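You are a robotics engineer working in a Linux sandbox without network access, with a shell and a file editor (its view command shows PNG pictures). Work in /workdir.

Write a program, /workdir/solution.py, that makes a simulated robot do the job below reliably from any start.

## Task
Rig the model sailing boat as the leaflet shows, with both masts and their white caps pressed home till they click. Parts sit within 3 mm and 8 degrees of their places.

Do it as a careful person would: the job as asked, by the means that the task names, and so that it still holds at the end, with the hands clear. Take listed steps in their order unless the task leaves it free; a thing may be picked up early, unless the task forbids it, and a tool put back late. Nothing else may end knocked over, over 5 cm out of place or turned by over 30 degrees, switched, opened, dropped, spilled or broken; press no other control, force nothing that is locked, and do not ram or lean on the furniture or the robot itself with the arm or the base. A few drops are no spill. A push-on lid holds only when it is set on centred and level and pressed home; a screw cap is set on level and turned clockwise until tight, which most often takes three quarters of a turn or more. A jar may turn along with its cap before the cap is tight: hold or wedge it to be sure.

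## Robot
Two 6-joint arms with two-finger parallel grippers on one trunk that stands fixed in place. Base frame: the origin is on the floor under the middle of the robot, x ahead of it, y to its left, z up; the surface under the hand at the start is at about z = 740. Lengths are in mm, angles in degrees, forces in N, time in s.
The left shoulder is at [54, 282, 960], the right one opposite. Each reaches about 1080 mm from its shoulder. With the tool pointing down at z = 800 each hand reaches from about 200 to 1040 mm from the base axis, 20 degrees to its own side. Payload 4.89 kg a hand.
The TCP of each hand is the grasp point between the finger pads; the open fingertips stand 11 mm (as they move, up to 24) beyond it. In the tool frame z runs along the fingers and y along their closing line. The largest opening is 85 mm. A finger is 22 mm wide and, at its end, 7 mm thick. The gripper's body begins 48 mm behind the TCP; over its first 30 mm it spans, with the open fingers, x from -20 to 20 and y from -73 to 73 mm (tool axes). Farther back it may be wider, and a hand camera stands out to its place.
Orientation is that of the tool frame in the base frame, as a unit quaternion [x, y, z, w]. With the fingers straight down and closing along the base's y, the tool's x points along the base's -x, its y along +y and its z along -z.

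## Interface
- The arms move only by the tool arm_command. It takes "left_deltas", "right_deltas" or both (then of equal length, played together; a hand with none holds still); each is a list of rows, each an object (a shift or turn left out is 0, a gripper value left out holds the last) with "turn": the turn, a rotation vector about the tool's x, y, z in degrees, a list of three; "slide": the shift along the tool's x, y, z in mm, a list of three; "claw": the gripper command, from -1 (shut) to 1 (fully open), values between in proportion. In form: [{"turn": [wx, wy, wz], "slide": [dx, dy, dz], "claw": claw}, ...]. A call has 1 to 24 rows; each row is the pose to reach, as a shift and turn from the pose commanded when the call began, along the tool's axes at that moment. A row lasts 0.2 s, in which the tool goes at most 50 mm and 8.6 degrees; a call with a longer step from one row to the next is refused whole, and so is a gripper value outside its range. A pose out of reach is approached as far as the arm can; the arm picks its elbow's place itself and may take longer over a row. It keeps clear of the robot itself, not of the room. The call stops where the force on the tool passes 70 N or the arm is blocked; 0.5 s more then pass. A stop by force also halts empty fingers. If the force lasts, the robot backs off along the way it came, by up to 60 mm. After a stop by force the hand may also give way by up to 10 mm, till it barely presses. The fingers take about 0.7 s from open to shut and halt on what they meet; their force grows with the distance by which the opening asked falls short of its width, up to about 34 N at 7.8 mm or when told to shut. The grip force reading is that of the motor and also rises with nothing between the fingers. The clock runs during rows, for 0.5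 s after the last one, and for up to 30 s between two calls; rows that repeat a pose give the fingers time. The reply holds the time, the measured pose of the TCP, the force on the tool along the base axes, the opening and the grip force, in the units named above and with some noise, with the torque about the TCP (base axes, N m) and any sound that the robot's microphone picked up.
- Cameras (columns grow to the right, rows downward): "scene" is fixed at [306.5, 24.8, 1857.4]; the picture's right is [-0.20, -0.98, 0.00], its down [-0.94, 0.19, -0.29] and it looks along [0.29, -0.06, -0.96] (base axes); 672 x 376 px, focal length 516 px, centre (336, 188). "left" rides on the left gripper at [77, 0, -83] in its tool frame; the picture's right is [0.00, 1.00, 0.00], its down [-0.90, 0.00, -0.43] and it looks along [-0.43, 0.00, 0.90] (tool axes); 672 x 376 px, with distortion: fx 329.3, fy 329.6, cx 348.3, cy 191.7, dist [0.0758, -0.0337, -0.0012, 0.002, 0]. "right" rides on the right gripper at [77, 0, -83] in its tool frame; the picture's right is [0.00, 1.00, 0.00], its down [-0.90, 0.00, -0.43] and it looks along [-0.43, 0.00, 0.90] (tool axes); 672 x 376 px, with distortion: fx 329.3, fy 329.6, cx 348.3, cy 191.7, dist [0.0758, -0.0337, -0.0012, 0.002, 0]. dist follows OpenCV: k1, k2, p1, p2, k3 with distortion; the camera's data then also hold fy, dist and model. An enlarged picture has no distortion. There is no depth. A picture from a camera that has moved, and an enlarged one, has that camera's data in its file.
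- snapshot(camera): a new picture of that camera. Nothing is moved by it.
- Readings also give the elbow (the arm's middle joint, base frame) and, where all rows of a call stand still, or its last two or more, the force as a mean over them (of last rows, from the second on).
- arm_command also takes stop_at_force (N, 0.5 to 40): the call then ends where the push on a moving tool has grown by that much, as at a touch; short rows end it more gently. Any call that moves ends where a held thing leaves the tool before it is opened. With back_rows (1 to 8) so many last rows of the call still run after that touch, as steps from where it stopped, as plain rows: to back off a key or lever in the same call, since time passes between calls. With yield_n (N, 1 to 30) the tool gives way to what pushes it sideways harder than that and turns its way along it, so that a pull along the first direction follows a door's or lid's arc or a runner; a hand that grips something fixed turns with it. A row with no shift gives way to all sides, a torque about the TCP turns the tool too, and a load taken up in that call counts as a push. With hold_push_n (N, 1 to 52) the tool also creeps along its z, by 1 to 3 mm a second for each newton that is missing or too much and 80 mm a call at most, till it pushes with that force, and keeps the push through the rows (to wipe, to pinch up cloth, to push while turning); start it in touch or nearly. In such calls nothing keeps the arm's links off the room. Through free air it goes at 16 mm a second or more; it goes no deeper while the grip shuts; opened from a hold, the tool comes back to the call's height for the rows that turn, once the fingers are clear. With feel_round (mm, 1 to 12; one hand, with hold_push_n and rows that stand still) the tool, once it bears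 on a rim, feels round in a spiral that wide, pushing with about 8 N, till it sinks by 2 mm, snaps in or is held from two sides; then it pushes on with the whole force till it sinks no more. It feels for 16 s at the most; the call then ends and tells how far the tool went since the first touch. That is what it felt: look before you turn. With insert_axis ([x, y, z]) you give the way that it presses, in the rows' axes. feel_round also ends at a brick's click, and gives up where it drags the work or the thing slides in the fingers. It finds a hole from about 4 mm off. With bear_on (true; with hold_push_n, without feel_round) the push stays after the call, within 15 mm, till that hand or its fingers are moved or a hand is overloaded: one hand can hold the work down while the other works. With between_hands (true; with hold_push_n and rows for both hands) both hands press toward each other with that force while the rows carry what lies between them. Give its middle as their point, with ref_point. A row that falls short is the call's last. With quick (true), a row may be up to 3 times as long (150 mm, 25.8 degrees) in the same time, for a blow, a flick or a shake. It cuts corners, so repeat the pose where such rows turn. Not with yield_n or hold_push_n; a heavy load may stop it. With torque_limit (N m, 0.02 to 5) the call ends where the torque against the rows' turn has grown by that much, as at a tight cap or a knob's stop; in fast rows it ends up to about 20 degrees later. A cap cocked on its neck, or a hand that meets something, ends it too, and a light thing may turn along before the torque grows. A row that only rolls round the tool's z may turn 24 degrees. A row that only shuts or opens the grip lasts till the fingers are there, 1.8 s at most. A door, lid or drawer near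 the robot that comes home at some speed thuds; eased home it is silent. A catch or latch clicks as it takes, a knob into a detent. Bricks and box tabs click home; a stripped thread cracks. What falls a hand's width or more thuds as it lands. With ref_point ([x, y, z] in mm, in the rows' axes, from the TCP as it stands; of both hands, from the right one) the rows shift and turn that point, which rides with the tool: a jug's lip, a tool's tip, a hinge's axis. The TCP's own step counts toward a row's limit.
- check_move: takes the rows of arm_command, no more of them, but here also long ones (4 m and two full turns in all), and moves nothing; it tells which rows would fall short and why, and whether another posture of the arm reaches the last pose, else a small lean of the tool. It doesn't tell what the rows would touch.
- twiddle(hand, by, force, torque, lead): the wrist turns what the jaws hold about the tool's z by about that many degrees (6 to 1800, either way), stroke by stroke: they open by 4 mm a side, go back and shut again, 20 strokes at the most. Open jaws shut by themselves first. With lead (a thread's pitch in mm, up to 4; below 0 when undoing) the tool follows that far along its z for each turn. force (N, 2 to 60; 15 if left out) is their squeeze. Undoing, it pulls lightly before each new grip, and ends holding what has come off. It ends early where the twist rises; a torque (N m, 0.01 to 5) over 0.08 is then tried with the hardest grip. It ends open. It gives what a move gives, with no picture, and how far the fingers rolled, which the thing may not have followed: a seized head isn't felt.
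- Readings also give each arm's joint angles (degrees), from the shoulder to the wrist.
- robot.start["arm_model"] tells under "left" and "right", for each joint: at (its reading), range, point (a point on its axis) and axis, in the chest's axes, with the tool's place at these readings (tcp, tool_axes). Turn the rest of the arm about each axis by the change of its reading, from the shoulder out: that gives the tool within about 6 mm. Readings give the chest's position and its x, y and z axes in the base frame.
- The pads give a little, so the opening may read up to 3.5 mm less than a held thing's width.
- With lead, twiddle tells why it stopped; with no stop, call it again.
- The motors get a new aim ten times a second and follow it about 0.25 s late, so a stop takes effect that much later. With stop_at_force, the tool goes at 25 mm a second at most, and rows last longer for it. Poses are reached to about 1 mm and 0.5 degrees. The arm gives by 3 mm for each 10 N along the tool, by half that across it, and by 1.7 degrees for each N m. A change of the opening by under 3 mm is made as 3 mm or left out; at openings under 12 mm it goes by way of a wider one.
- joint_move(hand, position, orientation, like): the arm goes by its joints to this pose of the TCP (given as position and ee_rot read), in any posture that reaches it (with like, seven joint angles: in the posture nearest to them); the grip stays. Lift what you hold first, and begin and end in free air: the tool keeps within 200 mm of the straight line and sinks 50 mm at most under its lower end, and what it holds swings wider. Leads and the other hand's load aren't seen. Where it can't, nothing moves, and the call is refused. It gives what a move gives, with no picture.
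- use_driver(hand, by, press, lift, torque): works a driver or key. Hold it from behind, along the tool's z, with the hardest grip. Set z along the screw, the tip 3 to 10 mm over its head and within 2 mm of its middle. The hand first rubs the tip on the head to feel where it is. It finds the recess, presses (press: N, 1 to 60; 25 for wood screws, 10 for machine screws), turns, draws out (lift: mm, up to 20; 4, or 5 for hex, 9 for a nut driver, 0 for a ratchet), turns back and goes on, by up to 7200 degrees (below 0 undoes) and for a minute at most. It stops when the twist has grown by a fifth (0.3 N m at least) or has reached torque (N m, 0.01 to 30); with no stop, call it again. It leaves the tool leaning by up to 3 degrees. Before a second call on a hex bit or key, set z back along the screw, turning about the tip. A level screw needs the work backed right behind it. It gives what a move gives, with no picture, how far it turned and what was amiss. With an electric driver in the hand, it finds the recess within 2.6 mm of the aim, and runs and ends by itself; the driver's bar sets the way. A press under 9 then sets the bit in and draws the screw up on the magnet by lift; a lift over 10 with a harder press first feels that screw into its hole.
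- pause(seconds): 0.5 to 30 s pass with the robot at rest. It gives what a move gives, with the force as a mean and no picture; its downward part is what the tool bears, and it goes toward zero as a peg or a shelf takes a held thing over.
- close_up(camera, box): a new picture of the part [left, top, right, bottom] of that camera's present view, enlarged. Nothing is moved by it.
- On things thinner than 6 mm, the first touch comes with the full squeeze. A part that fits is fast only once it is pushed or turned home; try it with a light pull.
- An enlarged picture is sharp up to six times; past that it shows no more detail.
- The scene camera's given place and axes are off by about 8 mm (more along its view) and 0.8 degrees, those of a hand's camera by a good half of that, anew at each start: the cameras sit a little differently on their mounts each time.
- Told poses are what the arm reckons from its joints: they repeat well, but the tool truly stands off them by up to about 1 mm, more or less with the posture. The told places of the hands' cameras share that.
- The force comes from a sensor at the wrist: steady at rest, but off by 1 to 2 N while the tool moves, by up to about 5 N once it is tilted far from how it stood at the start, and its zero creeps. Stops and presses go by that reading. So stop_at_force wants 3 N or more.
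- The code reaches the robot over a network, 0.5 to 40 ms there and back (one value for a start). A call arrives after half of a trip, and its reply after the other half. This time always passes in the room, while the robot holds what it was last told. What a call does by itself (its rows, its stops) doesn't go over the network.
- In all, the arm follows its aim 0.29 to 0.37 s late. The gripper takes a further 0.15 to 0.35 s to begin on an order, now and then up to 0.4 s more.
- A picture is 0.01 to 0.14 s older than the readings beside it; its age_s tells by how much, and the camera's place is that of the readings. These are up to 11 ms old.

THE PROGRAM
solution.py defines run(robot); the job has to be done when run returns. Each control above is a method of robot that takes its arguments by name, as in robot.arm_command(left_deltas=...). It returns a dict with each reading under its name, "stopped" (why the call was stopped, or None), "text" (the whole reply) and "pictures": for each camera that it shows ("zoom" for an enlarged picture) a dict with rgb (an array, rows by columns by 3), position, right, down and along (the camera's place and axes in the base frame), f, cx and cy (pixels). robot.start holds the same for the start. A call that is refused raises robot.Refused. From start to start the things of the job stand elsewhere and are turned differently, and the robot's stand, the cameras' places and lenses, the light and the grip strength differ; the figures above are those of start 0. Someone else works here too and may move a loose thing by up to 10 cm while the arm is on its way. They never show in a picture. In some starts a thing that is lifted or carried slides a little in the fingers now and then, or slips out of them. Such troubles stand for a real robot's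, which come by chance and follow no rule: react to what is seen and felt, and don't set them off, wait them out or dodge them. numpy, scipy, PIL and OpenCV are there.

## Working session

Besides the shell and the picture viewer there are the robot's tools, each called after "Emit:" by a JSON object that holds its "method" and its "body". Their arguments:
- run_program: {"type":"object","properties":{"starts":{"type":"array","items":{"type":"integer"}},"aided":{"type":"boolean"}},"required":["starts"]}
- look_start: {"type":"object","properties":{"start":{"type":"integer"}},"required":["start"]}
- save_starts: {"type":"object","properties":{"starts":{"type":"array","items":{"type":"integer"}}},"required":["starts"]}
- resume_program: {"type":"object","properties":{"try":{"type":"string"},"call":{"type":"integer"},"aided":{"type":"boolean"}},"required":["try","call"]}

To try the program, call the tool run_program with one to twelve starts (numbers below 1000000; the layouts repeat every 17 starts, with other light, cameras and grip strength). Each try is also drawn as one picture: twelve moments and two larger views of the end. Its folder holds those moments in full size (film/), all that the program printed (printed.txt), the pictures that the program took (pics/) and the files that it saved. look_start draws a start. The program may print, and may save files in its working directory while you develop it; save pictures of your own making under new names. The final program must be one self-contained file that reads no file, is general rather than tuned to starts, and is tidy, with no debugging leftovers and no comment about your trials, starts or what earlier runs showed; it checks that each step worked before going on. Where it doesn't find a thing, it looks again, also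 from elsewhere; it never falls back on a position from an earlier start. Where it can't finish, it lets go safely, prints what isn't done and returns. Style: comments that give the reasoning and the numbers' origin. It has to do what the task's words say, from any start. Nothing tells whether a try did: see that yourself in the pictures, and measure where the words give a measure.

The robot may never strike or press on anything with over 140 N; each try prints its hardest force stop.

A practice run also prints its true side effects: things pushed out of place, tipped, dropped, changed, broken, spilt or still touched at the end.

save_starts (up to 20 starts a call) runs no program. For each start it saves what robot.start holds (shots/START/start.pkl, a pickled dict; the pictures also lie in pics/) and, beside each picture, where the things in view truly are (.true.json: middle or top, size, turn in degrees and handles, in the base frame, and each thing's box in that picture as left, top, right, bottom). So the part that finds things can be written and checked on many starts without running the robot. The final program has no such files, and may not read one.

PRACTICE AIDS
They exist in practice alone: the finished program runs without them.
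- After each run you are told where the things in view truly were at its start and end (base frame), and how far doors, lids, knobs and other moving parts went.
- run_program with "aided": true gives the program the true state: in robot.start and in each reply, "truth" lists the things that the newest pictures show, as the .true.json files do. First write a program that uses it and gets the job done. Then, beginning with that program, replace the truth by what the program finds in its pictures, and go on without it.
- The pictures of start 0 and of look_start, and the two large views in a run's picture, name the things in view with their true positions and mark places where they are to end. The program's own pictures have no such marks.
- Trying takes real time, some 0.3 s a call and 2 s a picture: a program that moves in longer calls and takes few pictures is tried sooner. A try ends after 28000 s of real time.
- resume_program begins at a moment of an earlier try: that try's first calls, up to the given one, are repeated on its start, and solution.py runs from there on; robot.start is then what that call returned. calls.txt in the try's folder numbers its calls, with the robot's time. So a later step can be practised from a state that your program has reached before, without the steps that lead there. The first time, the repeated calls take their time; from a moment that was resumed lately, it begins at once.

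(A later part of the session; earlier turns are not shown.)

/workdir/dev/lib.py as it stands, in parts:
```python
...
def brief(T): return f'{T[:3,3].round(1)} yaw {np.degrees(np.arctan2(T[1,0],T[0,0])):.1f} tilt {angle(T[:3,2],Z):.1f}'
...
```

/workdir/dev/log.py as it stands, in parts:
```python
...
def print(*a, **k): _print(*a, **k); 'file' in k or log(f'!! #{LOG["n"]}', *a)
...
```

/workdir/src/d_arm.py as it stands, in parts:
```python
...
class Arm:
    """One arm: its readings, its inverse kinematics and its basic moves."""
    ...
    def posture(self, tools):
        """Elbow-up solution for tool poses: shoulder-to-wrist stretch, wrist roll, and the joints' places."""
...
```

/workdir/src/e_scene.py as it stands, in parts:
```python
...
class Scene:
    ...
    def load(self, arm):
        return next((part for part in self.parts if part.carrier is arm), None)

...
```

```bash
cd /workdir && cat src/h_handling.py src/i_job.py
```

```text
# ---------------------------------------------------------------------------- picking and placing

SNAP = 56.0                             # push fits take up to 45 N; the robot stops by itself at 70
GIVE = np.array([0.15, 0.15, 0.3])      # mm per N along the tool's axes, from the task
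PLAY = 2.6                              # a part this near its landing is down


class Handler(Lookout):
    """The moves that take one part to its seat."""

    def measure_held(self, part, views):
        """Find how a part sits in the fingers: it can slide and swing in the plane of the pads, and roll if round."""
        arm, solids = part.carrier, self.solids(part)
        rods = part.model.solids[part.model.solids.rounds & (abs(2 * part.model.solids.halves[:, 0] - part.grip.width) < 1)]
        y = arm.tool[:3, 1]
        z = unit(np.cross((part.pose @ rods.frames[0])[:3, 2], y)) if len(rods.frames) else arm.tool[:3, 2]
        about = pose(apply(part.pose, [part.grip.point])[0], np.column_stack([np.cross(y, z), y, z]))
        trust = (1.5, 0.7, 1.5, 2 if len(rods.frames) else 0.6, 3, 0.6) if views[0].arm is arm else (2.5, 2, 2.5, 2, 4, 2)
        fit = polish(part.model, part.pose, views, solids, trust, about, arm.tool @ part.gripped)
        if fit.support < 0.75 and fit.seen > 10:
            slides = RANDOM.normal(size=(3000, 6)) * (7, 0, 7, 3, 14, 1) * RANDOM.random((3000, 1))
            seeds = about @ pose(slides[:, :3], turn(slides[:, 3:])) @ inverse(about) @ part.pose
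            for T in search(part.model, seeds, masks_for(views), 2.5, 12):
                slid = refine(part.model, T, views, solids, trust, about)
                if slid.support > max(fit.support + 0.07, SURE) and slid.seen > fit.seen / 2 and self.plausible(part, slid.pose, solids):
                    fit = slid
        if fit.support > SURE - 0.15:
            part.put(fit.pose, arm)
        if fit.support > SURE and (len(views) > 1 or norm(fit.pose[:3, 3] - (arm.tool @ part.gripped)[:3, 3]) > 4):
            part.gripped = part.offset
        return fit.support > SURE - 0.15 or fit.seen < 30

    def check_grip(self, part):
        if part.carrier.opening < part.grip.width - 4.5:
            raise Trouble(f"the {part.name} slipped out of the fingers")

    def recheck(self, part, view):
        """A last picture before the fingers close in: someone may have moved the part."""
        fit = polish(part.model, part.pose, [view], self.solids(part), (1.2, 1.2, 1, 1, 1, 3))
        best = max([fit] + self.candidates(part, [view], [part.pose]), key=lambda fit: fit.support)
        if fit.support < best.support - 0.07:
            fit = best
        marks = apply(fit.pose, part.model.marks)
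        if fit.support < SURE - 0.05 or cKDTree(apply(part.pose, part.model.skin)).query(marks)[0].max() > 5:
            raise Trouble(f"the {part.name} is not where it was")
        part.put(fit.pose, part.carrier)

    def grasp(self, part, hold):
        """Close the fingers on a part that lies somewhere or is in the other hand."""
        arm, grip, before = hold.arm, hold.grip, part.pose
        self.give_way(arm)
        self.travel(arm, backed(before @ grip.tool, BACK), grip.width + 2 * SLACK)
        view = self.shoot(arm, apply(before, part.model.marks))
        if not part.held:
            self.recheck(part, view)
        elif not self.measure_held(part, [view]):
            raise Trouble(f"the {part.name} is not in the hand as it was")
        # The new fit may be another of the part's symmetries; the hand keeps to the way it faces.
        poses = part.pose @ part.twins
        part.put(poses[norm(turn_of(poses[:, :3, :3] @ before[:3, :3].T)).argmin()], part.carrier)
        tool = part.pose @ grip.tool
        part.failures[tuple(grip.point)] += 1           # until the grip has proved itself
        arm.move(backed(tool, 30), step=15)
        arm.glide(tool, step=2.5, stop_at_force=6)
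        if norm(arm.tool[:3, 3] - tool[:3, 3]) > 2.2:
            raise Trouble(f"the fingers met something on their way to the {part.name}")
        arm.set_fingers(0)
        if not grip.width - 4 < arm.opening < grip.width + 2.5:
            arm.set_fingers(max(grip.width, arm.opening) + 2 * SLACK)
            raise Trouble(f"the fingers missed the {part.name}")
        part.failures[tuple(grip.point)] -= 1
        aside = apply(inverse(arm.tool) @ part.pose, [grip.point])[0, 1]        # shutting has centred it
        part.put(shifted(part.pose, -aside * arm.tool[:3, 1]), arm)
        part.grip, part.gripped, part.done, part.clicked = grip, part.offset, False, False

    def lift(self, part):
        arm = part.carrier
        if arm.glide(raised(arm.tool, part.entry + RISE), step=4, stop_at_force=15)["stopped"]:
            self.check_grip(part)
            raise Trouble(f"the {part.name} is caught on something")
        self.check_grip(part)

    def let_go(self, part, onto=None):
        arm = part.carrier
        arm.set_fingers(part.grip.width + 2 * LOOSE)
        part.put(part.pose, onto)
        part.doubtful = True
        arm.move(backed(arm.tool, BACK), step=12)

    def hand_over(self, part, stage, hold):
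        giver, width = part.carrier, part.grip.width
        self.give_way(giver)
        self.travel(giver, stage @ inverse(part.offset))
        self.check_grip(part)
        self.measure_held(part, [self.shoot(giver, apply(part.pose, part.model.marks))])
        self.grasp(part, hold)
        giver.set_fingers(width + 2 * SLACK)
        giver.move(backed(giver.tool, BACK), step=12)
        hold.arm.read(self.robot.pause(seconds=0.5))
        self.give_way(hold.arm)

    def put_down(self, part, stage):
        """Lower a held part onto the table until it touches."""
        arm = part.carrier
        self.travel(arm, raised(stage, 30) @ inverse(part.offset))
        self.check_grip(part)
        self.measure_held(part, [self.shoot(arm, apply(part.pose, part.model.marks))])
        tool = stage @ inverse(part.offset)
        arm.glide(raised(tool, 8), step=4, stop_at_force=6)
        arm.glide(raised(tool, -3), step=1, stop_at_force=4)
        self.let_go(part)
        part.moves += 1

    def line_up(self, part, landing, watchers):
        """Measure the held part and its seat in the same pictures, so that the cameras' own errors cancel."""
        self.check_grip(part)
        seat = part.seat() @ landing
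        near = part.model.marks[norm(part.model.marks[:, None] - part.mating).min(1) < 70]
        views = [self.shoot(arm, np.vstack([apply(part.pose, near), apply(seat, part.mating)]), 24) for arm in watchers]
        # Only the thing that is to carry the part has to be in plain sight.
        if not self.agree(views, part.bases(), seat[:3, 3])[-1]:
            raise Trouble(f"the {part.base.name} is not where it was")
        if not self.measure_held(part, views):
            raise Trouble(f"the {part.name} is not in the hand as it was")

    def post_watcher(self, part, landing):
        """The hand's own camera can't tell depth, so the free arm watches from the side, if it can get there."""
        arm, tool = part.carrier, part.seat() @ landing @ inverse(part.offset)
        joint = apply(raised(part.pose, np.array([0, -4, -9])), part.mating).reshape(-1, 3)
        lower = RANDOM.permutation(part.model.skin[norm(part.model.skin[:, None] - part.mating).min(1) < 20])[:30]
        points = np.vstack([joint] * 4 + [apply(part.pose, lower)])
        swept = np.vstack([arm.skin(T, arm.opening + 2 * LOOSE) for T in (tool, backed(tool, BACK))])
        with contextlib.suppress(Trouble):
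            return [arm, self.take_post(points, [part], [unit((arm.tool @ CAMERA)[:3, 3] - joint.mean(0))], 24, 50, swept)]
        return [arm]

    def insert(self, part, landing):
        """Lower a held part into its seat, lining it up anew where it stops short; returns the arms that watch."""
        arm = part.carrier

        def tool_at(height):
            return raised(part.seat() @ landing, height) @ inverse(part.offset)

        def heights():
            return (apply(part.pose, part.mating) - apply(part.seat() @ landing, part.mating))[:, 2]

        self.travel(arm, tool_at(part.entry + RISE))
        self.line_up(part, landing, [arm])
        arm.glide(tool_at(part.entry + 12), step=3, stop_at_force=6)
        watchers, rim = self.post_watcher(part, landing), part.entry
        for attempt in range(4):
            # The joints stick by half a millimetre when they reverse, so each correction goes with a step down.
            self.line_up(part, landing, watchers)
            arm.glide(tool_at(rim + 4), step=2, stop_at_force=6)
            self.line_up(part, landing, watchers)
            arm.glide(tool_at(rim + 1), tool_at(-3), stop_at_force=5)
            # Feeling round drags the light hull along unless the part only stands on a rim.
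            if attempt and heights().min() > part.entry - 2:
                arm.send([arm.tool] * 2, hold_push_n=9, feel_round=3, insert_axis=(-arm.tool[2, :3]).tolist())
            self.line_up(part, landing, watchers)
            if heights().max() < PLAY or arm.clicked:
                return watchers
            rim = min(heights().max(), part.entry)
            arm.glide(raised(arm.tool, 3), tool_at(rim + 9), step=2, stop_at_force=8)
        raise Trouble(f"the {part.name} does not go into its place")

    def bear_down(self, arm, most, travel):
        """Push straight down with growing force, up to a click or the given travel, and ease off again."""
        def push_with(force):
            # The arm is a spring: aim it so that it pushes as asked, and sideways forces die away.
            R, lacking = arm.tool[:3, :3], force * Z - (arm.force - arm.unloaded)
            return arm.send([shifted(arm.tool, -R @ (GIVE * (lacking @ R)))] * 2)

        lowest = arm.tool[2, 3] - travel
        for force in np.append(steps(8, most, 8), most):
            if arm.clicked or push_with(force)["stopped"] or arm.tool[2, 3] < lowest:
                break
        for _ in range(5):
            if norm(arm.force - arm.unloaded) > 4:
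                push_with(1)

    def place(self, part, landing):
        arm = part.carrier
        self.give_way(arm)
        arm.clicked = False
        watchers = self.insert(part, landing)
        if part.clicks:
            self.bear_down(arm, SNAP, 3)    # past that the grip is sliding, as it does from about 22 N
            part.clicked = arm.clicked
        self.let_go(part, part.base)
        return watchers

    def push_home(self, part):
        """Press on the crown of a part that has started into its seat, with the shut fingertips."""
        crown, home = apply(part.pose, [part.crown])[0], apply(part.seat(), [part.crown])[0]
        slant, bearing, yaw = patch(range(0, 41, 5), range(0, 360, 30), range(0, 360, 30)).T
        leans = (turn(bearing[:, None] * Z) @ Y) * slant[:, None]
        tools = pose(np.append(crown[:2], home[2]), tool_axes(leans, yaw)) @ pose(-fingertip(0) * Z)
        points, rise = self.skin(part), crown[2] - home[2] + RISE
        for _, (a, i) in ranked(np.array([strain(arm, tools, rise, 8) for arm in self.arms]),
                                lambda a, i: room(self, self.arms[a], tools[i], 0, points, rise), 1500):
            arm, tool = self.arms[a], tools[i]
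            break
        else:
            raise Trouble(f"the {part.name} cannot be pressed")
        self.give_way(arm)
        self.travel(arm, raised(tool, rise), 0)
        arm.set_fingers(0)
        arm.clicked = False
        if arm.glide(raised(tool, -3), stop_at_force=4)["stopped"]:
            self.bear_down(arm, SNAP if part.clicks else 8, rise - RISE + 3)
        part.clicked |= part.clicks and arm.clicked
        arm.move(raised(arm.tool, 12), backed(raised(arm.tool, 12), BACK - 12), step=12)
        return [arm]


# ---------------------------------------------------------------------------- the job

TRIES = 10          # steps for each part: one is the rule, a change of grip or a push home takes another


class Job(Handler):
    """Works through the leaflet, checks each step and mends what went wrong."""

    def find_hull(self):
        """Look where the hull was and round there; failing that, all over the table."""
        last = self.hull.pose
        for attempt in range(2):
            views = self.survey() if attempt else self.look_round(last[:3, 3])
            span = np.array([-150, 150]) * (1 + attempt)
            starts = [last, self.find_standing(self.hull, views, last[0, 3] + span, last[1, 3] + span).pose]
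            fits = []
            for T in starts:
                self.hull.put(T)        # with all that sits on it
                fits.append(refine(self.hull.model, T, views, self.solids(self.hull), (3, 3, 1, 0.2, 0.2, 1)))
            self.hull.put(last)
            fit = max(fits, key=lambda fit: fit.support)
            if fit.support > SURE - 0.15:
                self.hull.put(fit.pose)
                return
        raise Trouble("the hull was not found")

    def shortfall(self, hull):
        """By how much the arms fall short of working upright at the slot and the mastheads of a hull there."""
        board = self.parts[0]
        slot = board.goal @ board.landings[0] @ pose((49, 0, 35), DOWN)
        tools = hull @ np.array([backed(slot, BACK), pose((STATION["green"], 0, 310), DOWN), pose((STATION["orange"], 0, 200), DOWN)])
        stretch = np.min([arm.posture(tools)[0] for arm in self.arms], 0)
        return np.maximum(stretch - (REACH - 12), 0) @ (6, 1, 1)

    def draw_hull_near(self):
        """A hull at the edge of the arms' reach is slid nearer, with what stands in its way put aside first."""
        hull, small = self.hull, [part for part in self.parts if part.model.radius < SMALL]
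        plan = np.unique(np.round(hull.model.skin[:, :2] / 5) * 5, axis=0)       # its outline from above
        fixed, loose = cKDTree(self.skin(hull, *small)[:, :2]), cKDTree([part.middle[:2] for part in small])

        def swept(shift):
            return (apply(hull.pose, np.insert(plan, 2, 0, axis=1)) + steps(0 * Z, shift, 15)[:, None]).reshape(-1, 3)

        def in_the_way(shift):
            return [small[i] for i in set().union(*loose.query_ball_point(swept(shift)[:, :2], 38))]

        def extra(i):
            return np.inf if fixed.query(swept(shifts[i])[:, :2])[0].min() < 10 else 10 * len(in_the_way(shifts[i]))

        shifts = patch(range(-150, 1, 5), range(-140, 141, 10), [0])
        costs = np.array([self.shortfall(shifted(hull.pose, shift)) + norm(shift) / 8 for shift in shifts])
        cost, (i,) = next(ranked(costs, extra), (np.inf, [0]))
        if cost > self.shortfall(hull.pose) - 25:
            return
        for part in in_the_way(shifts[i]):
            self.carry_out(part, Planner(self, part).aside(swept(shifts[i])))
            self.find(part)
        self.drag_hull(shifts[i])

    def drag_hull(self, shift):
        """Slide the hull over the table by its gunwale, held near the middle; it takes some 6 N."""
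        walls = [(x, side * half_beam(x), GUNWALE - 6) for x in (-82, -50, -18, 14, 47, 88) for side in (1, -1)]
        grips = list(grips_at(walls, (Y, -Y), 8, (6,)))
        tools, points = self.hull.pose @ np.array([grip.tool for grip in grips]), self.skin()
        levers = abs(np.cross(apply(self.hull.pose, [grip.point for grip in grips]) - self.hull.middle, unit(shift))[:, 2])
        costs = np.array([strain(arm, tools, RISE) + strain(arm, shifted(tools, shift), RISE) + levers / 2 for arm in self.arms])
        for _, (a, g) in ranked(costs, lambda a, g: room(self, self.arms[a], tools[g], 22, points, RISE)):
            arm = self.arms[a]
            self.give_way(arm)
            self.travel(arm, backed(tools[g], BACK), 22)
            wall = apply(self.hull.pose, [grips[g].point])
            if not self.agree([self.shoot(arm, wall, 70)], [self.hull], wall[0])[0]:
                raise Trouble("the hull is not where it was")
            if arm.glide(self.hull.pose @ grips[g].tool, step=3, stop_at_force=6)["stopped"]:
                raise Trouble("the fingers met something on their way to the gunwale")
            arm.set_fingers(0)
            start = arm.tool[:3, 3]
            arm.glide(shifted(arm.tool, shift), step=4, stop_at_force=25)
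            self.hull.put(shifted(self.hull.pose, (arm.tool[:3, 3] - start) * (1, 1, 0)))
            arm.set_fingers(22)
            arm.move(backed(arm.tool, BACK), step=12)
            return self.find_hull()
        raise Trouble("the hull is out of reach")

    def carry_out(self, part, plan):
        """Follow a plan; if the part went to its seat, returns the arms that look at it."""
        if not part.held:
            self.grasp(part, plan.first)
            self.lift(part)
        if plan.second:
            self.hand_over(part, plan.stage, plan.second)
        elif plan.stage is not None:
            return self.put_down(part, plan.stage)
        return self.place(part, (plan.second or plan.first).landing)

    def inspect(self, part, views):
        """Note where a part is that should be seated; it gets a closer look unless the pictures show it so."""
        part.doubtful = True
        if not self.agree(views, part.bases(), part.seat()[:3, 3])[0]:
            self.find_hull()
        else:
            fit = polish(part.model, part.pose if part.done else part.nearest_seat(), views, self.solids(part), (1.5, 1.5, 1.5, 3, 3, 3))
            if fit.support > SURE + 0.05 and fit.seen > 25:
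                part.note(fit.pose)
        if part.doubtful or not part.sits():
            self.find(part)

    def get_clear(self):
        """After a trouble: note a part that has slipped away, and draw the hands back, an empty one first."""
        for arm in sorted(self.arms, key=lambda arm: self.load(arm) is not None):
            arm.read(self.robot.pause(seconds=0.5))
            part = self.load(arm)
            if part and arm.opening < part.grip.width - 4.5:
                part.put(shifted(part.pose, (TABLE + 10 - part.middle[2]) * Z))
                part = None
            if self.clearance(arm, arm.tool[None], arm.opening, self.obstacles(arm), part) < 20:
                arm.glide(raised(arm.tool, part.entry + RISE) if part else backed(arm.tool, BACK), step=4, stop_at_force=20)

    def recover(self, part):
        """Get the hands clear, and see again where the hull and what is to carry the part are."""
        self.get_clear()
        if part.held:
            self.travel(part.carrier, part.carrier.home)
        part.doubtful = not part.held
        self.find_hull()
        for base in part.bases()[1:]:
            if base.done and not self.is_fast(base):
                self.inspect(base, [self.look(apply(base.pose, base.model.marks), [base])])
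                base.done = base.sits()

    def is_fast(self, part):
        """What has clicked stays, and a mast holds its thwart down."""
        return any(other.clicked and (other is part or other.base is part) for other in self.parts)

    def advance(self, part):
        """One step toward the part's seat, from whatever state it is in."""
        if part.doubtful and not part.held:
            self.find(part)
        if part is self.parts[0] and not part.held and not part.started():
            self.draw_hull_near()
        watchers = None
        if part.held or not (part.sits() or part.started()):
            watchers = self.carry_out(part, Planner(self, part).best())
        elif not part.sits() or part.clicked != part.clicks:
            watchers = self.push_home(part)
        if watchers:
            self.inspect(part, [self.shoot(arm, apply(part.seat(), part.model.marks), 25) for arm in watchers])
        part.done = part.sits() and part.clicked == part.clicks

    def put_by(self, part):
        """Lay a held part on the table, to free the hand."""
        self.get_clear()
        if part.held:
            self.carry_out(part, Planner(self, part).aside())

    def audit(self):
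        """See that the parts that only lie in place still do."""
        self.find_hull()
        for part in self.parts:
            if part.done and not self.is_fast(part):
                with contextlib.suppress(Trouble):
                    self.inspect(part, [self.look(apply(part.pose, part.model.marks), [part])])
                part.done = part.sits() and not part.doubtful

    def park(self):
        self.get_clear()
        for arm in self.arms:
            self.give_way(arm)

    def attempt(self, step, *args, times=3):
        """Carry out a step, telling of its troubles; False if it keeps failing."""
        for _ in range(times):
            try:
                step(*args)
                return True
            except (Trouble, self.robot.Refused) as trouble:
                print(f"{step.__name__}: {trouble}")
        return False

    def next_part(self):
        """The first part in the leaflet that is still to do and can be done; the hands are freed of any other."""
        part = next((part for part in self.parts if not part.done and part.ready and part.tries < TRIES), None)
        for other in self.parts:
            if other.held and other is not part and not self.attempt(self.put_by, other):
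                return None
        return part

    def work(self):
        if not self.attempt(self.take_stock):
            return
        for _ in range(3):
            while part := self.next_part():
                part.tries += 1
                if not self.attempt(self.advance, part, times=1):
                    self.attempt(self.recover, part, times=2)
            self.attempt(self.audit)
            if not self.next_part():
                break
        self.attempt(self.park)


def run(robot):
    job = Job(robot)
    job.work()
    left = [part.name for part in job.parts if not part.done]
    print("Not done: " + ", ".join(left) if left else "The boat is rigged.")
```

```bash
cd /workdir && cat dev/lg.sh dev/v.py dev/lib.py dev/log.py | head -220; ls runs | tail -20
```

```text
#!/bin/sh
# lg.sh RUN : the notable lines of a log
grep -v "cand \|line v\|F by as much\|picked \|done=True" /workdir/runs/$1/log.txt | grep -v "inspect.*\] True" | awk '!/ plan /|| $0 ~ /stage/' | cut -c1-${2:-170}
from lib import *
# usage: v.py run n1,n2,.. [names to overlay]
V=logged(sys.argv[1]); sc=None
names=sys.argv[3].split(',') if len(sys.argv)>3 and sys.argv[3] else []
class H: pass
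h=Thing('hull',hull_model()); M={p.name:p.model for p in kit_for(h)} if names else {}; M['hull']=h.model
ims=[]
for n in map(int,sys.argv[2].split(',')):
    v=V[n]; im=overlay(v,[(M[k],v.things[k]) for k in names if k in v.things]); cv2.putText(im,str(n),(5,25),0,.8,(0,0,255),2); ims.append(im)
show(ims,2 if len(ims)<=6 else 3,float(sys.argv[4]) if len(sys.argv)>4 else (1 if len(ims)<=4 else .75))
import glob,pickle,json,sys,time,os
for _f in sorted(glob.glob('/workdir/src/*.py')): exec(compile(open(_f).read(),_f,'exec'))
np.set_printoptions(precision=2,suppress=True,linewidth=170)
STARTS=[17,18,19,20,21,22,24,25,27,28,29,31]
def raw(start):
    d=glob.glob(f'/workdir/runs/01[23]_start{start}')[0]
    V=pickle.load(open(d+'/views.pkl','rb'))
    for v,f in zip(V,sorted(glob.glob(d+'/pics/*zoom.png'))): v['rgb']=cv2.imread(f)[:,:,::-1].copy()
    return V
def truth(start):
    out={}
    for f in glob.glob(f'/workdir/shots/{start%17}/pics/*.true.json'):
        for t in json.load(open(f))['things']: out[(t['name'],tuple(t['centre']))]=t
    return list(out.values())
class FakeArm:
    def __init__(s,side): s.side=side; s.camera_error=np.eye(4)
def views_of(start,cal=True):
    arms={s:FakeArm(s) for s in('left','right')}; out=[]
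    for v in raw(start):
        a=arms[v['side']]; a.tool=v['tool']; a.opening=v['opening']; w=View(v,a); w.kind=v['kind']; out.append(w)
    if cal:
        c=pickle.load(open(f'/tmp/cal{start}.pkl','rb'))
        for s in arms: arms[s].camera_error=c[s]
    return arms,out
def overlay(view,items,others=None):
    im=view.rgb[:,:,::-1].copy()
    for m,T in items:
        e=m.edges[in_sight(m,T,view,others or Solids())]
        for u in view.project(outline(e,T,view.eye)[0])[0]: cv2.circle(im,tuple((u*16).astype(int)),14,(255,0,255),-1,cv2.LINE_AA,4)
    return im
def show(ims,cols=2,scale=1,out='/tmp/m.png'):
    ims=list(ims)
    while len(ims)%cols: ims.append(ims[0]*0)
    cv2.imwrite(out,cv2.resize(np.vstack([np.hstack(ims[i:i+cols]) for i in range(0,len(ims),cols)]),None,fx=scale,fy=scale,interpolation=cv2.INTER_AREA))
def brief(T): return f'{T[:3,3].round(1)} yaw {np.degrees(np.arctan2(T[1,0],T[0,0])):.1f} tilt {angle(T[:3,2],Z):.1f}'
def logged(run):
    run=run.replace("s","_start")
    d=sorted(glob.glob(f'/workdir/runs/{run}*'),key=len)[0]; L=pickle.load(open(d+'/views.pkl','rb')); fs=sorted(glob.glob(d+'/pics/*zoom.png'),key=lambda f:int(os.path.basename(f).split('_')[0])); out=[]
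    for l,f in zip(L,fs[len(fs)-len(L):] if len(fs)>len(L)+1 else fs):
        a=FakeArm(l['side']); a.tool=l['tool']; a.opening=l['opening']; a.camera_error=[x for x in L if x['side']==l['side']][-1]['err']
        v=View(dict(rgb=cv2.imread(f)[:,:,::-1],f=l['f'],cx=l['centre'][0]+.5,cy=l['centre'][1]+.5,position=l['told'][:3,3],right=l['told'][:3,0],down=l['told'][:3,1],along=l['told'][:3,2]),a); v.things=l['things']; v.n=len(out); out.append(v)
    return out
def plain(v): return v.rgb[:,:,::-1].copy()


# ---- development only: logging and checkpoints
import pickle, time, sys, os
np.set_printoptions(precision=2, suppress=True, linewidth=200)
def brief(T): return f'{T[:3,3].round(1)} yaw {np.degrees(np.arctan2(T[1,0],T[0,0])):.1f} tilt {angle(T[:3,2],Z):.1f}'
LOG = dict(views=[], n=0, t=0); LOGF = open('log.txt', 'w')
def log(*a): print(*a, file=LOGF, flush=True)
class Spy:
    def __init__(s, r): s.r = r; s.start = r.start; s.Refused = r.Refused
    def __getattr__(s, k):
        def call(**kw):
            LOG['n'] += 1; r = getattr(s.r, k)(**kw); LOG['t'] = r.get('time_s', LOG['t'])
            opt = {a: b for a, b in kw.items() if not a.endswith('deltas')}
            snd = [l for l in r['text'].split('\n') if any(w in l.lower() for w in ('sound', 'heard', 'feel', 'felt', 'click', 'thud'))]
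            if k == 'arm_command' and ('feel_round' in opt or r['stopped'] or snd or max(abs(np.r_[r['left_contact_force'], r['right_contact_force']])) > 6):
                sd = 'left' if 'left_deltas' in kw else 'right'
                log(f"   #{LOG['n']} {"feel" if "feel_round" in opt else ""} {r[sd+'_position']} F{r[sd+'_contact_force']} o{r[sd+'_opening']}", (r['stopped'] or '').split(': ', 1)[-1].replace('the force on the tool changed', 'F')[:50], *snd)
            return r
        return call
def spy(cls, name, after):
    old = getattr(cls, name)
    def new(self, *a, **k):
        t = time.process_time(); r = old(self, *a, **k); after(self, r, time.process_time() - t, *a, **k); return r
    new.__name__ = name; setattr(cls, name, new)
def _zoom(self, v, dt, arm, box):
    v.n = len(LOG['views'])
    LOG['views'].append(dict(side=arm.side, told=v.told, f=v.f, centre=v.centre, tool=arm.tool, opening=arm.opening, err=arm.camera_error, things={t.name: t.pose for t in self.known()}))
    pickle.dump(LOG['views'], open('views.pkl', 'wb'))
spy(Lookout, 'zoom', _zoom)
spy(Lookout, 'candidates', lambda s, f, dt, th, views, hints=(), anywhere=False: log(f'  cand {th.name} v{views[0].n}-{views[-1].n}', 'any' * anywhere, np.array([x.support for x in f[:3]]), brief(f[0].pose) if f else '', '%.1fs' % dt))
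def gripinfo(g): return f'pt {g.point} w{g.width:.0f} c{g.cost:.0f}'
def _plan(s, p, dt, *a):
    part = s.part; h = p.second or p.first
    log(f' plan {part.name} cost {p.cost:.0f} {dt:.0f}s {p.first.arm.side} {gripinfo(p.first.grip)} tilt {angle((part.pose@p.first.grip.tool)[:3,2],-Z):.0f}', '' if p.stage is None else 'stage ' + brief(p.stage),
        '' if h.landing is None else f'{h.arm.side} {gripinfo(h.grip)} tilt {angle((part.seat()@h.landing@h.grip.tool)[:3,2],-Z):.0f}')
spy(Planner, 'best', _plan)
spy(Handler, 'grasp', lambda s, r, dt, part, hold: log(f' picked {part.name} #{LOG["n"]} o{hold.arm.opening}'))
_refine = refine; FITS = []
def refine(*a, **k):
    f = _refine(*a, **k); FITS.append(f); return f
def miss(part, landing=None): return twist_of(inverse(part.nearest_seat() if landing is None else part.seat() @ landing) @ part.pose).round(1)
def inhand(part):
    c = pose(apply(inverse(part.grip.tool), [part.grip.point])[0]); return twist_of(inverse(c) @ part.offset @ part.grip.tool @ c).round(1)
def _held(s, r, dt, part, views):
    LOG['held'] = '/'.join(f'{_refine(part.model, part.pose, [v], s.solids(part), reach=(.4,)).support:.2f}' for v in views)
    for v in views: LOG['views'][v.n].update(things={t.name: t.pose for t in s.known()}, told=v.told)
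    if views[0].arm is not part.carrier or not r: log(f'  held v{views[0].n} {r} {LOG["held"]} hand', inhand(part))
spy(Handler, 'measure_held', _held)
def _line(s, r, dt, part, landing, w):
    T = part.seat() @ landing; m = (apply(part.pose, part.mating) - apply(T, part.mating)).round(1)
    log(f'  line v{len(LOG["views"])-len(w)} #{LOG["n"]} {LOG["held"]} miss', *m, 'hand', inhand(part))
spy(Handler, 'line_up', _line)
def _insp(s, r, dt, part, views):
    for v in views: LOG['views'][v.n].update(things={t.name: t.pose for t in s.known()}, told=v.told)
    pickle.dump(LOG['views'], open('views.pkl', 'wb'))
    log(f'  inspect {part.name} v{views[0].n}{"+" * (len(views) - 1)}', 'REFOUND' * (views[-1].n < len(LOG['views']) - 1), '/'.join(f'{_refine(part.model, part.pose, [v], s.solids(part), reach=(.4,)).support:.2f}' for v in views), miss(part), part.sits(), 'clicked' * part.clicked)
spy(Job, 'inspect', _insp)
spy(Job, 'find_hull', lambda s, r, dt: log('  hull', brief(s.hull.pose)))
spy(Job, 'advance', lambda s, r, dt, part: save(s, f'{part.name} done={part.done}'))
spy(Job, 'recover', lambda s, r, dt, part: save(s, 'recovered'))
spy(Lookout, 'take_stock', lambda s, r, dt: save(s, 'stock'))
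_print = print
def print(*a, **k): _print(*a, **k); 'file' in k or log(f'!! #{LOG["n"]}', *a)
def save(j, tag):
    things = [j.hull, j.fixtures, j.easel, j.neighbour] + j.parts; owners = things + j.arms
    pickle.dump(dict(start={k: v for k, v in j.robot.start.items() if k != 'truth'}, err=[a.camera_error for a in j.arms], n=LOG['n'],
        things=[(t.offset, None if t.carrier is None else owners.index(t.carrier), (getattr(t, 'done', 0), getattr(t, 'clicked', 0), getattr(t, 'doubtful', 0)), tuple(t.grip) if getattr(t, 'grip', None) else None) for t in things]), open(f'state_{LOG["n"]}.pkl', 'wb'))
    log(f'== {tag} call {LOG["n"]} t={LOG["t"]:.0f}')
def restore(cls, robot, path):
    d = pickle.load(open(path, 'rb')); now = robot.start; robot.start = d['start']; j = cls(robot); LOG['n'] = d['n']
    things = [j.hull, j.fixtures, j.easel, j.neighbour] + j.parts; owners = things + j.arms
    now = robot.pause(seconds=.5)
    for a, e in zip(j.arms, d['err']): a.camera_error = e; a.read(now)
    for t, (o, c, done, g) in zip(things, d['things']): t.offset, t.carrier, (t.done, t.clicked, t.doubtful), t.grip = o, None if c is None else owners[c], (done + (False,))[:3], g and Grip(*g)
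    for t in things: t.gripped = t.offset
    return j
013_start27
013_start28
013_start29
013_start31
014_start17
014_start18
015_start17
016_start17
017_start17
018_start17
019_start17
019_start19
020_start17
020_start19
021_start18
021_start20
021_start21
021_start22
021_start24
021_start25
```

```bash
cd /workdir/dev && ./lg.sh 021_start18 220 | head -60
```

```text
== stock call 75 t=162
  hull [815.4  45.9 741.5] yaw 97.4 tilt 0.2
!! #139 advance: the name board's place is out of reach or blocked
  hull [815.4  46.1 741.4] yaw 97.5 tilt 0.3
== recovered call 149 t=348
!! #153 advance: the name board's place is out of reach or blocked
  hull [815.5  45.6 741.4] yaw 97.4 tilt 0.1
== recovered call 163 t=393
!! #167 advance: the name board's place is out of reach or blocked
  hull [815.4  45.9 741.2] yaw 97.5 tilt 0.4
== recovered call 176 t=434
!! #180 advance: the name board's place is out of reach or blocked
  hull [815.4  45.8 741.5] yaw 97.4 tilt 0.2
== recovered call 189 t=478
!! #193 advance: the name board's place is out of reach or blocked
  hull [815.3  46.1 741.4] yaw 97.5 tilt 0.3
== recovered call 202 t=519
!! #206 advance: the name board's place is out of reach or blocked
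  hull [815.1  45.5 740.7] yaw 97.4 tilt 0.5
== recovered call 215 t=561
!! #219 advance: the name board's place is out of reach or blocked
  hull [815.2  45.6 740.6] yaw 97.4 tilt 0.3
== recovered call 227 t=597
!! #231 advance: the name board's place is out of reach or blocked
  hull [815.3  45.7 740.6] yaw 97.4 tilt 0.2
== recovered call 239 t=634
!! #243 advance: the name board's place is out of reach or blocked
  hull [815.2  45.5 740.8] yaw 97.4 tilt 0.3
== recovered call 251 t=670
!! #255 advance: the name board's place is out of reach or blocked
  hull [815.3  45.7 740.5] yaw 97.4 tilt 0.3
== recovered call 263 t=707
   #343 feel [843.4, -155.6, 836.6] F[0.9, -2.3, 1.8] o76.7 it sank and bears again, or is held from two sides
   #454 feel [816.7, 46.7, 849.6] F[0.3, -0.4, 1.5] o10.9 it sank and bears again, or is held from two sides
!! #557 advance: the fingers met something on their way to the steering oar
  hull [815.6  46.1 741.7] yaw 97.5 tilt 0.2
== recovered call 569 t=1221
!! #579 advance: the fingers met something on their way to the steering oar
  hull [815.7  45.8 741.4] yaw 97.5 tilt 0.2
== recovered call 592 t=1274
!! #601 advance: the fingers met something on their way to the steering oar
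  hull [815.7  46.  741.5] yaw 97.5 tilt 0.2
== recovered call 613 t=1320
!! #622 advance: the fingers met something on their way to the steering oar
  hull [815.7  46.  741.4] yaw 97.5 tilt 0.2
== recovered call 634 t=1370
 plan steering oar cost 69 5s left pt [-50.    0.   10.7] w8 c12 tilt 41 stage [ 516.5  -80.5 1105.1] yaw -77.1 tilt 19.1 right pt [0. 0. 9.] w16 c4 tilt 16
  held v264 True 0.78 hand [-0.5 -0.4  0.8  0.3 -0.   0.1]
  inspect steering oar v272+ REFOUND 0.59/0.32 [-0.5  0.5  6.   1.1 -7.   0.1] False 
== steering oar done=False call 681 t=1468
   #692  [682.8, -77.4, 974.4] F[0.0, -0.5, 1.9] o60.3 the arm was blocked; the commanded pose is now the
   #703 feel [844.1, -155.7, 864.8] F[1.1, 0.0, 1.9] o16.1 it sank and bears again, or is held from two sides
 plan mainsail cost 52 5s left pt [0.  0.  5.5] w15 c0 tilt 0 stage [ 644.6 -116.8 1109.9] yaw 151.2 tilt 56.6 right pt [  0.   0. 152.] w12 c0 tilt 15
   #720  [667.5, 85.6, 1001.7] F[0.3, -0.4, -0.3] o0.0 the held thing left the tool; the commanded pose i heard: thud
!! #720 advance: the left arm was stopped on its way
  hull [815.7  45.9 741.3] yaw 97.5 tilt 0.3
== recovered call 731 t=1567
 plan mainsail cost 75 9s right pt [0.  0.  5.5] w15 c30 tilt 21 stage [ 561.7   35.1 1046.5] yaw -162.6 tilt 63.4 left pt [  0.   0. 152.] w12 c0 tilt 1
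  held v311 True 0.76 hand [-0.4  0.2 -1.  -0.4  0.3  0.2]
   #795  [696.0, 113.2, 936.9] F[2.6, 0.5, 2.4] o59.5 the arm was blocked (forearm on something outside)
```

```bash
cd /workdir/runs && grep -n "blocked\|left the tool\|thud" 021_*/log.txt 020_*/log.txt | grep -v "place is out" | cut -c1-220; ls 021_start18 | head -30; sed -n '688,694p;793,797p' 021_start18/calls.txt | cut -c1-300
```

```text
021_start18/log.txt:261:   #692  [682.8, -77.4, 974.4] F[0.0, -0.5, 1.9] o60.3 the arm was blocked; the commanded pose is now the
021_start18/log.txt:277:   #720  [667.5, 85.6, 1001.7] F[0.3, -0.4, -0.3] o0.0 the held thing left the tool; the commanded pose i heard: thud
021_start18/log.txt:301:   #795  [696.0, 113.2, 936.9] F[2.6, 0.5, 2.4] o59.5 the arm was blocked (forearm on something outside)
021_start18/log.txt:331:   #866  [632.7, 218.7, 977.3] F[-0.3, 0.0, -0.5] o0.0 the held thing left the tool; the commanded pose i heard: thud
021_start20/log.txt:131:   #351  [705.7, -403.3, 913.7] F[-0.6, 0.2, 0.1] o0.0 the held thing left the tool; the commanded pose i heard: thud
021_start22/log.txt:40:   #93  [545.8, 18.0, 824.4] F[0.5, -0.8, 0.9] o0.0 the held thing left the tool; the commanded pose i
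021_start22/log.txt:64:   #155  [847.4, 38.3, 905.2] F[-0.1, -0.5, -0.5] o0.0 the held thing left the tool; the commanded pose i
021_start22/log.txt:92:   #224  [415.9, -193.2, 882.1] F[1.5, -0.3, 2.9] o0.0 the held thing left the tool; the commanded pose i
calls.txt
film
film.png
log.txt
pics
printed.txt
solution.py
state_149.pkl
state_163.pkl
state_176.pkl
state_189.pkl
state_202.pkl
state_215.pkl
state_227.pkl
state_239.pkl
state_251.pkl
state_263.pkl
state_292.pkl
state_316.pkl
state_349.pkl
state_372.pkl
state_404.pkl
state_427.pkl
state_460.pkl
state_483.pkl
state_506.pkl
state_529.pkl
state_552.pkl
state_569.pkl
state_592.pkl
688 1485.9 s arm_command
689 1487.0 s arm_command
690 1487.0 s close_up
691 1489.1 s arm_command
692 1494.0 s arm_command
693 1494.0 s close_up
694 1496.2 s arm_command
793 1725.4 s close_up
794 1727.3 s arm_command
795 1732.8 s arm_command
796 1732.9 s close_up
797 1734.8 s arm_command
```

```bash
cd /workdir/dev && ./lg.sh 021_start18 200 | tail -n +61 | head -30; echo; ./lg.sh 021_start20 200 | grep -v "^== recovered\|^  hull" | head -50
```

```text
   #802  [804.6, 109.1, 998.5] F[0.3, -0.6, 10.9] o11.7 
   #803  [805.9, 110.0, 997.7] F[2.4, 2.5, 16.5] o11.7  heard: snap
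   #804  [806.3, 110.2, 997.7] F[3.5, 2.0, 9.0] o11.7 
 plan foresail cost 55 4s left pt [0.  0.  5.5] w15 c0 tilt 10 stage [ 720.8  112.8 1108.9] yaw 170.9 tilt 64.1 right pt [  0.    0.  122.5] w12 c0 tilt 29
  held v319 True 0.77 hand [-0.8  0.3  0.  -0.2 -0.3 -0. ]
   #847  [791.7, 193.3, 969.0] F[0.7, -0.6, 8.8] o12.0 
   #848  [792.4, 194.1, 968.7] F[0.5, -1.0, 14.3] o12.0 
   #849  [792.1, 193.6, 967.6] F[-3.1, -2.5, 21.4] o12.0  heard: snap
   #850  [791.2, 192.3, 967.6] F[-0.1, -2.4, 13.6] o12.0 
   #851  [791.1, 192.1, 967.6] F[0.5, -1.1, 9.3] o12.0 
   #852  [790.9, 192.0, 967.6] F[4.2, 2.4, 6.6] o12.0 
   #866  [632.7, 218.7, 977.3] F[-0.3, 0.0, -0.5] o0.0 the held thing left the tool; the commanded pose i heard: thud
!! #866 advance: the left arm was stopped on its way
  hull [815.7  46.6 739. ] yaw 97.6 tilt 0.4
== recovered call 875 t=1887
   #912  [805.5, 132.6, 1008.1] F[0.0, -0.7, 6.9] o17.9 
   #913  [805.3, 132.3, 1007.3] F[-5.6, 4.4, 11.7] o17.9  heard: snap
   #914  [805.1, 132.5, 1007.3] F[-0.1, -1.5, 7.1] o17.9 
   #945  [792.4, 214.6, 984.9] F[-1.1, 0.3, 7.9] o17.9 
   #946  [792.0, 214.8, 984.0] F[-0.9, 1.0, 11.2] o17.9  heard: snap
   #947  [791.9, 214.9, 984.0] F[-0.3, -1.4, 8.6] o17.9 
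   #948  [791.9, 214.9, 984.1] F[0.2, -1.5, 6.8] o17.9 
  hull [815.6  47.5 740.5] yaw 97.7 tilt 0.3
!! #993 Not done: name board

== stock call 80 t=189
!! #105 advance: the fingers missed the name board
!! #199 advance: the hull is not where it was
   #351  [705.7, -403.3, 913.7] F[-0.6, 0.2, 0.1] o0.0 the held thing left the tool; the commanded pose i heard: thud
!! #351 advance: the right arm was stopped on its way
!! #378 advance: the hull is not where it was
!! #393 advance: the hull is not where it was
!! #409 advance: the hull is not where it was
!! #426 advance: the hull is not where it was
!! #442 advance: the hull is not where it was
!! #458 advance: the hull is not where it was
!! #473 advance: the hull is not where it was
!! #488 advance: the hull is not where it was
!! #504 advance: the hull is not where it was
!! #516 put_by: no way was found to grip the pole 3
!! #518 put_by: no way was found to grip the pole 3
!! #520 put_by: no way was found to grip the pole 3
!! #544 put_by: no way was found to grip the pole 3
!! #546 put_by: no way was found to grip the pole 3
!! #548 put_by: no way was found to grip the pole 3
!! #551 Not done: pole 3, pole 4, pole 5, pole 6, steering oar, mainsail, foresail, mainsail's cap, foresail's cap
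```

```bash
cd /workdir/dev && sed -n '255,264p;296,303p' ../runs/021_start18/log.txt | cut -c1-250; cat ../runs/021_start18/printed.txt | tail -5 | cut -c1-300; cat > /tmp/q.py <<'E'
from lib import *
L=pickle.load(open('/workdir/runs/021_start18/views.pkl','rb'))
st=pickle.load(open('/workdir/runs/021_start18/state_149.pkl','rb'))['start']
class R: start=st
arms={s:Arm(R,s) for s in('left','right')}
for n in list(range(276,284))+list(range(311,318)):
    l=L[n]; a=arms[l['side']]; s,r,j=a.posture(l['tool']); print(n,l['side'],brief(l['tool']),l['tool'][:3,2],'o',l['opening'],s.round(),r.round(),j.round().tolist())
E
PYTHONPATH=. python /tmp/q.py
```

```text
  inspect steering oar v272+ REFOUND 0.59/0.32 [-0.5  0.5  6.   1.1 -7.   0.1] False 
== steering oar done=False call 681 t=1468
 plan steering oar cost 4 0s right pt [0. 0. 9.] w16 c4 tilt 7  right pt [0. 0. 9.] w16 c4 tilt 2
  cand steering oar v276-276  [0.78] [ 842.8 -157.1  831.5] yaw 97.8 tilt 5.8 0.4s
 picked steering oar #687 o16.1
  line v277 #690 0.64 miss [-0.3 -1.  52.4] hand [ 0.3 -0.5  1.8 -0.2 -1.5 -0.2]
   #692  [682.8, -77.4, 974.4] F[0.0, -0.5, 1.9] o60.3 the arm was blocked; the commanded pose is now the
  line v278 #693 0.64 miss [-0.4  0.3 40.4] hand [ 0.8 -0.6  1.5 -0.3 -1.4  0.2]
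  line v279 #695 0.71 miss [-0.1  0.  32.3] hand [ 0.3 -0.6  1.7 -0.1 -1.4  0.3]
   #696  [844.1, -156.6, 892.0] F[0.5, 1.0, 1.8] o16.1 F by as much as was asked; the commanded pose now 
  cand mainsail v309-309  [0.77] [620.5 -23.2 750.8] yaw 24.1 tilt 83.9 0.3s
 picked mainsail #775 o14.8
  held v311 True 0.76 hand [-0.4  0.2 -1.  -0.4  0.3  0.2]
 picked mainsail #785 o11.7
  line v312 #793 0.77 miss [-1.1 -0.2 53.2] hand [-0.1  0.5 -0.3  0.1 -0.4  0.2]
   #795  [696.0, 113.2, 936.9] F[2.6, 0.5, 2.4] o59.5 the arm was blocked (forearm on something outside)
  line v313 #796 0.79 miss [ 0.  -1.5 40.3] hand [-0.7  1.  -0.4  0.  -0.4  0.2]
  line v314 #798 0.81 miss [ 0.6  0.4 31.2] hand [-0.1  0.5 -0.3  0.2 -0.4  0.1]
advance: the fingers met something on their way to the steering oar
advance: the fingers met something on their way to the steering oar
advance: the left arm was stopped on its way
advance: the left arm was stopped on its way
Not done: name boardTraceback (most recent call last):
  File "/tmp/q.py", line 1, in <module>
    from lib import *
  File "/workdir/dev/lib.py", line 2, in <module>
    for _f in sorted(glob.glob('/workdir/src/*.py')): exec(compile(open(_f).read(),_f,'exec'))
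                                                      ~~~~^^^^^^^^^^^^^^^^^^^^^^^^^^^^^^^^^^^^
  File "/workdir/src/a_geometry.py", line 15, in <module>
    import cv2
ModuleNotFoundError: No module named 'cv2'
```

```bash
cd /workdir/dev && which python python3; python3 -c "import cv2; print(cv2.__version__)"; echo $PYTHONPATH; cp /tmp/q.py q.py; python3 q.py
```

```text
/bin/python
/bin/python3
4.12.0
276 right [ 847.7 -165.8  925.5] yaw 97.8 tilt 173.3 [-0.06  0.1  -0.99] o 25.5 755.0 89.0 [[394.0, -380.0, 1220.0], [780.0, -334.0, 1171.0], [764.0, -201.0, 1171.0], [863.0, -189.0, 1166.0]]
277 right [ 843.  -155.6  913.5] yaw 97.9 tilt 178.4 [-0.02 -0.02 -1.  ] o 16.1 748.0 92.0 [[390.0, -363.0, 1222.0], [771.0, -298.0, 1157.0], [748.0, -167.0, 1157.0], [847.0, -150.0, 1155.0]]
278 right [ 844.2 -156.1  900.9] yaw 97.5 tilt 177.8 [-0.04  0.   -1.  ] o 16.1 749.0 92.0 [[395.0, -366.0, 1215.0], [776.0, -304.0, 1146.0], [755.0, -172.0, 1146.0], [853.0, -157.0, 1143.0]]
279 right [ 844.3 -156.2  892.8] yaw 97.5 tilt 178.3 [-0.03  0.   -1.  ] o 16.1 745.0 92.0 [[395.0, -366.0, 1216.0], [774.0, -304.0, 1138.0], [753.0, -173.0, 1138.0], [852.0, -157.0, 1135.0]]
280 right [ 844.1 -156.6  892. ] yaw 97.5 tilt 178.3 [-0.03  0.01 -1.  ] o 16.1 745.0 92.0 [[395.0, -366.0, 1216.0], [774.0, -305.0, 1137.0], [753.0, -174.0, 1137.0], [851.0, -158.0, 1134.0]]
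281 right [ 845.  -157.6  897.1] yaw 97.5 tilt 178.3 [-0.03  0.01 -1.  ] o 16.1 746.0 91.0 [[395.0, -367.0, 1217.0], [775.0, -306.0, 1142.0], [754.0, -175.0, 1142.0], [852.0, -159.0, 1139.0]]
282 right [ 843.8 -157.9  893.1] yaw 96.5 tilt 178.1 [-0.03  0.02 -1.  ] o 16.1 743.0 92.0 [[394.0, -368.0, 1218.0], [773.0, -309.0, 1138.0], [752.0, -177.0, 1138.0], [851.0, -162.0, 1135.0]]
283 right [ 844.1 -155.7  864.8] yaw 97.4 tilt 178.4 [-0.02  0.02 -1.  ] o 16.1 737.0 92.0 [[398.0, -366.0, 1211.0], [772.0, -307.0, 1109.0], [751.0, -175.0, 1109.0], [850.0, -159.0, 1107.0]]
311 left [ 574.3  240.  1144.5] yaw -19.8 tilt 116.0 [-0.05 -0.9  -0.44] o 22.4 557.0 -103.0 [[104.0, 435.0, 1383.0], [469.0, 558.0, 1311.0], [512.0, 432.0, 1311.0], [587.0, 457.0, 1250.0]]
312 left [ 804.5  108.7 1052.4] yaw 52.1 tilt 178.9 [ 0.01  0.01 -1.  ] o 11.7 770.0 114.0 [[355.0, 349.0, 1258.0], [735.0, 259.0, 1293.0], [704.0, 129.0, 1293.0], [801.0, 106.0, 1294.0]]
313 left [ 803.9  108.1 1039.4] yaw 52.1 tilt 178.6 [ 0.02  0.01 -1.  ] o 11.7 762.0 114.0 [[352.0, 350.0, 1261.0], [733.0, 258.0, 1279.0], [702.0, 129.0, 1279.0], [799.0, 106.0, 1281.0]]
314 left [ 804.3  108.  1030.3] yaw 52.6 tilt 178.2 [ 0.02  0.02 -1.  ] o 11.7 759.0 114.0 [[352.0, 349.0, 1261.0], [733.0, 257.0, 1270.0], [702.0, 127.0, 1270.0], [798.0, 103.0, 1272.0]]
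315 left [804.2 109.3 998.8] yaw 52.1 tilt 178.5 [ 0.02  0.01 -1.  ] o 11.7 746.0 114.0 [[352.0, 350.0, 1261.0], [733.0, 259.0, 1239.0], [702.0, 130.0, 1239.0], [799.0, 107.0, 1241.0]]
316 left [ 805.5  110.4 1057.2] yaw 52.2 tilt 178.8 [ 0.02  0.01 -1.  ] o 18.7 772.0 114.0 [[356.0, 350.0, 1257.0], [736.0, 260.0, 1298.0], [705.0, 130.0, 1298.0], [802.0, 107.0, 1299.0]]
317 left [688.5 380.3 879.6] yaw -94.0 tilt 170.2 [-0.05 -0.16 -0.99] o 24.7 553.0 -73.0 [[252.0, 461.0, 1337.0], [576.0, 529.0, 1127.0], [604.0, 399.0, 1127.0], [701.0, 419.0, 1118.0]]
```

```bash
cd /workdir && cat > solution.py <<'E'
import pickle, cv2
def run(robot):
    s = robot.start
    print(s["text"][:300])
    r = robot.pause(seconds=.5)
    d = {k: v for k, v in r.items() if k not in ("pictures", "text", "truth")}
    pickle.dump(d, open("r.pkl", "wb"))
    for c in ("scene", "right"):
        robot.snapshot(camera=c)
E
```

```text
(no output)
```

Emit:
{"method": "resume_program", "body": {"try": "021_start18", "call": 795}}

```text
start 18: the program ran to its end; ended at 1734 s after 3 calls; force stops 0; side effects: wyole mainsail is still touched; picture: runs/022_start18/film.png
truly, at the start (base frame, mm): model boat hull middle [908.0, -16.0, 790.0], turned 94.0 degrees; hiking pole middle [751.0, -453.0, 763.0], turned 88.0 degrees; hiking pole middle [733.0, -418.0, 763.0], turned 90.0 degrees; hiking pole middle [733.0, -386.0, 763.0], turned 90.0 degrees; hiking pole middle [733.0, -354.0, 763.0], turned 90.0 degrees; hiking pole middle [733.0, -322.0, 763.0], turned 90.0 degrees; hiking pole middle [733.0, -290.0, 763.0], turned 90.0 degrees; thwart middle [687.0, -200.0, 761.0], turned 89.0 degrees; thwart middle [685.0, -145.0, 761.0], turned 90.0 degrees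; thwart middle [685.0, -89.0, 761.0], turned 90.0 degrees; water keg middle [780.0, -146.0, 758.0], turned 173.0 degrees; water keg middle [763.0, 247.0, 758.0], turned -26.0 degrees; name board middle [685.0, 115.0, 764.0], turned 90.0 degrees; steering oar middle [930.0, 334.0, 782.0], turned 90.0 degrees; mainsail middle [595.0, 287.0, 746.0], turned -38.0 degrees; foresail middle [732.0, 414.0, 776.0], turned -171.0 degrees
truly, at the end (base frame, mm): model boat hull middle [821.0, 49.0, 790.0], turned 98.0 degrees; hiking pole middle [806.0, -86.0, 830.0], turned 98.0 degrees; hiking pole middle [804.0, -52.0, 830.0], turned 97.0 degrees; hiking pole middle [802.0, -20.0, 830.0], turned 97.0 degrees; hiking pole middle [798.0, 10.0, 830.0], turned 97.0 degrees; hiking pole middle [793.0, 43.0, 830.0], turned 97.0 degrees; hiking pole middle [787.0, 75.0, 830.0], turned 97.0 degrees; thwart middle [796.0, 196.0, 828.0], turned 97.0 degrees; thwart middle [808.0, 111.0, 828.0], turned 97.0 degrees; thwart middle [843.0, -157.0, 828.0], turned 98.0 degrees; water keg middle [802.0, 155.0, 821.0], turned 100.0 degrees; water keg middle [839.0, -117.0, 821.0], turned -12.0 degrees; name board middle [685.0, 115.0, 764.0], turned 90.0 degrees; steering oar middle [850.0, -207.0, 832.0], turned 98.0 degrees; mainsail middle [849.0, 55.0, 947.0], turned 97.0 degrees; foresail middle [732.0, 414.0, 776.0], turned -171.0 degrees
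time_s: 1732.8
left_position: [803.8, 107.4, 1039.4]
left_ee_rot: [0.898, 0.439, 0.013, 0.0]
left_contact_force: [0.1, -1.1, 0.1]
left_ft_torque: [0.15, 0.02, 0.0]
left_opening: 11.7
left_finger_force: 35.5
left_joint angles: [13.5, 44.9, 0.0, 42.5, 88.5, 90.9, -114.4]
left_elbow: [350.1, 343.1, 126
```

```bash
cd /workdir/runs/022_start18 && ls . pics && python3 -c "
import pickle;d=pickle.load(open('r.pkl','rb'))
for k,v in d.items():
    if 'right' in k: print(k,v)
"; cat calls.txt | tail -5 | cut -c1-400; python3 -c "
import cv2,glob,numpy as np
f=sorted(glob.glob('pics/*.png'))[-2:];print(f)
a=[cv2.imread(x) for x in f]; l=sorted(glob.glob('film/*'));print(l)
cv2.imwrite('/tmp/m.png',np.hstack(a))"
```

```text
.:
calls.txt
film
film.png
pics
printed.txt
r.pkl
solution.py

pics:
854_scene.json
854_scene.png
855_right.json
855_right.png
right_position [696.4, 113.1, 937.0]
right_ee_rot [-0.553, 0.725, -0.363, 0.191]
right_contact_force [3.0, 0.9, 2.1]
right_mean force [2.9, 0.88, 2.54]
right_ft_torque [-0.01, 0.4, -0.21]
right_opening 59.5
right_finger_force 0.1
right_joint angles [42.2, 48.9, 0.0, 68.8, 141.4, 133.6, -42.0]
right_elbow [291.9, -199.1, 1238.9]
794 1727.3 s arm_command
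795 1732.8 s arm_command
796 1733.8 s pause
797 1733.8 s snapshot
798 1733.9 s snapshot
['pics/854_scene.png', 'pics/855_right.png']
['film/00_0s.png', 'film/01_36s.png', 'film/02_94s.png', 'film/03_186s.png', 'film/04_267s.png', 'film/05_377s.png', 'film/06_662s.png', 'film/07_909s.png', 'film/08_1180s.png', 'film/09_1381s.png', 'film/10_1620s.png', 'film/11_1734s.png']
```

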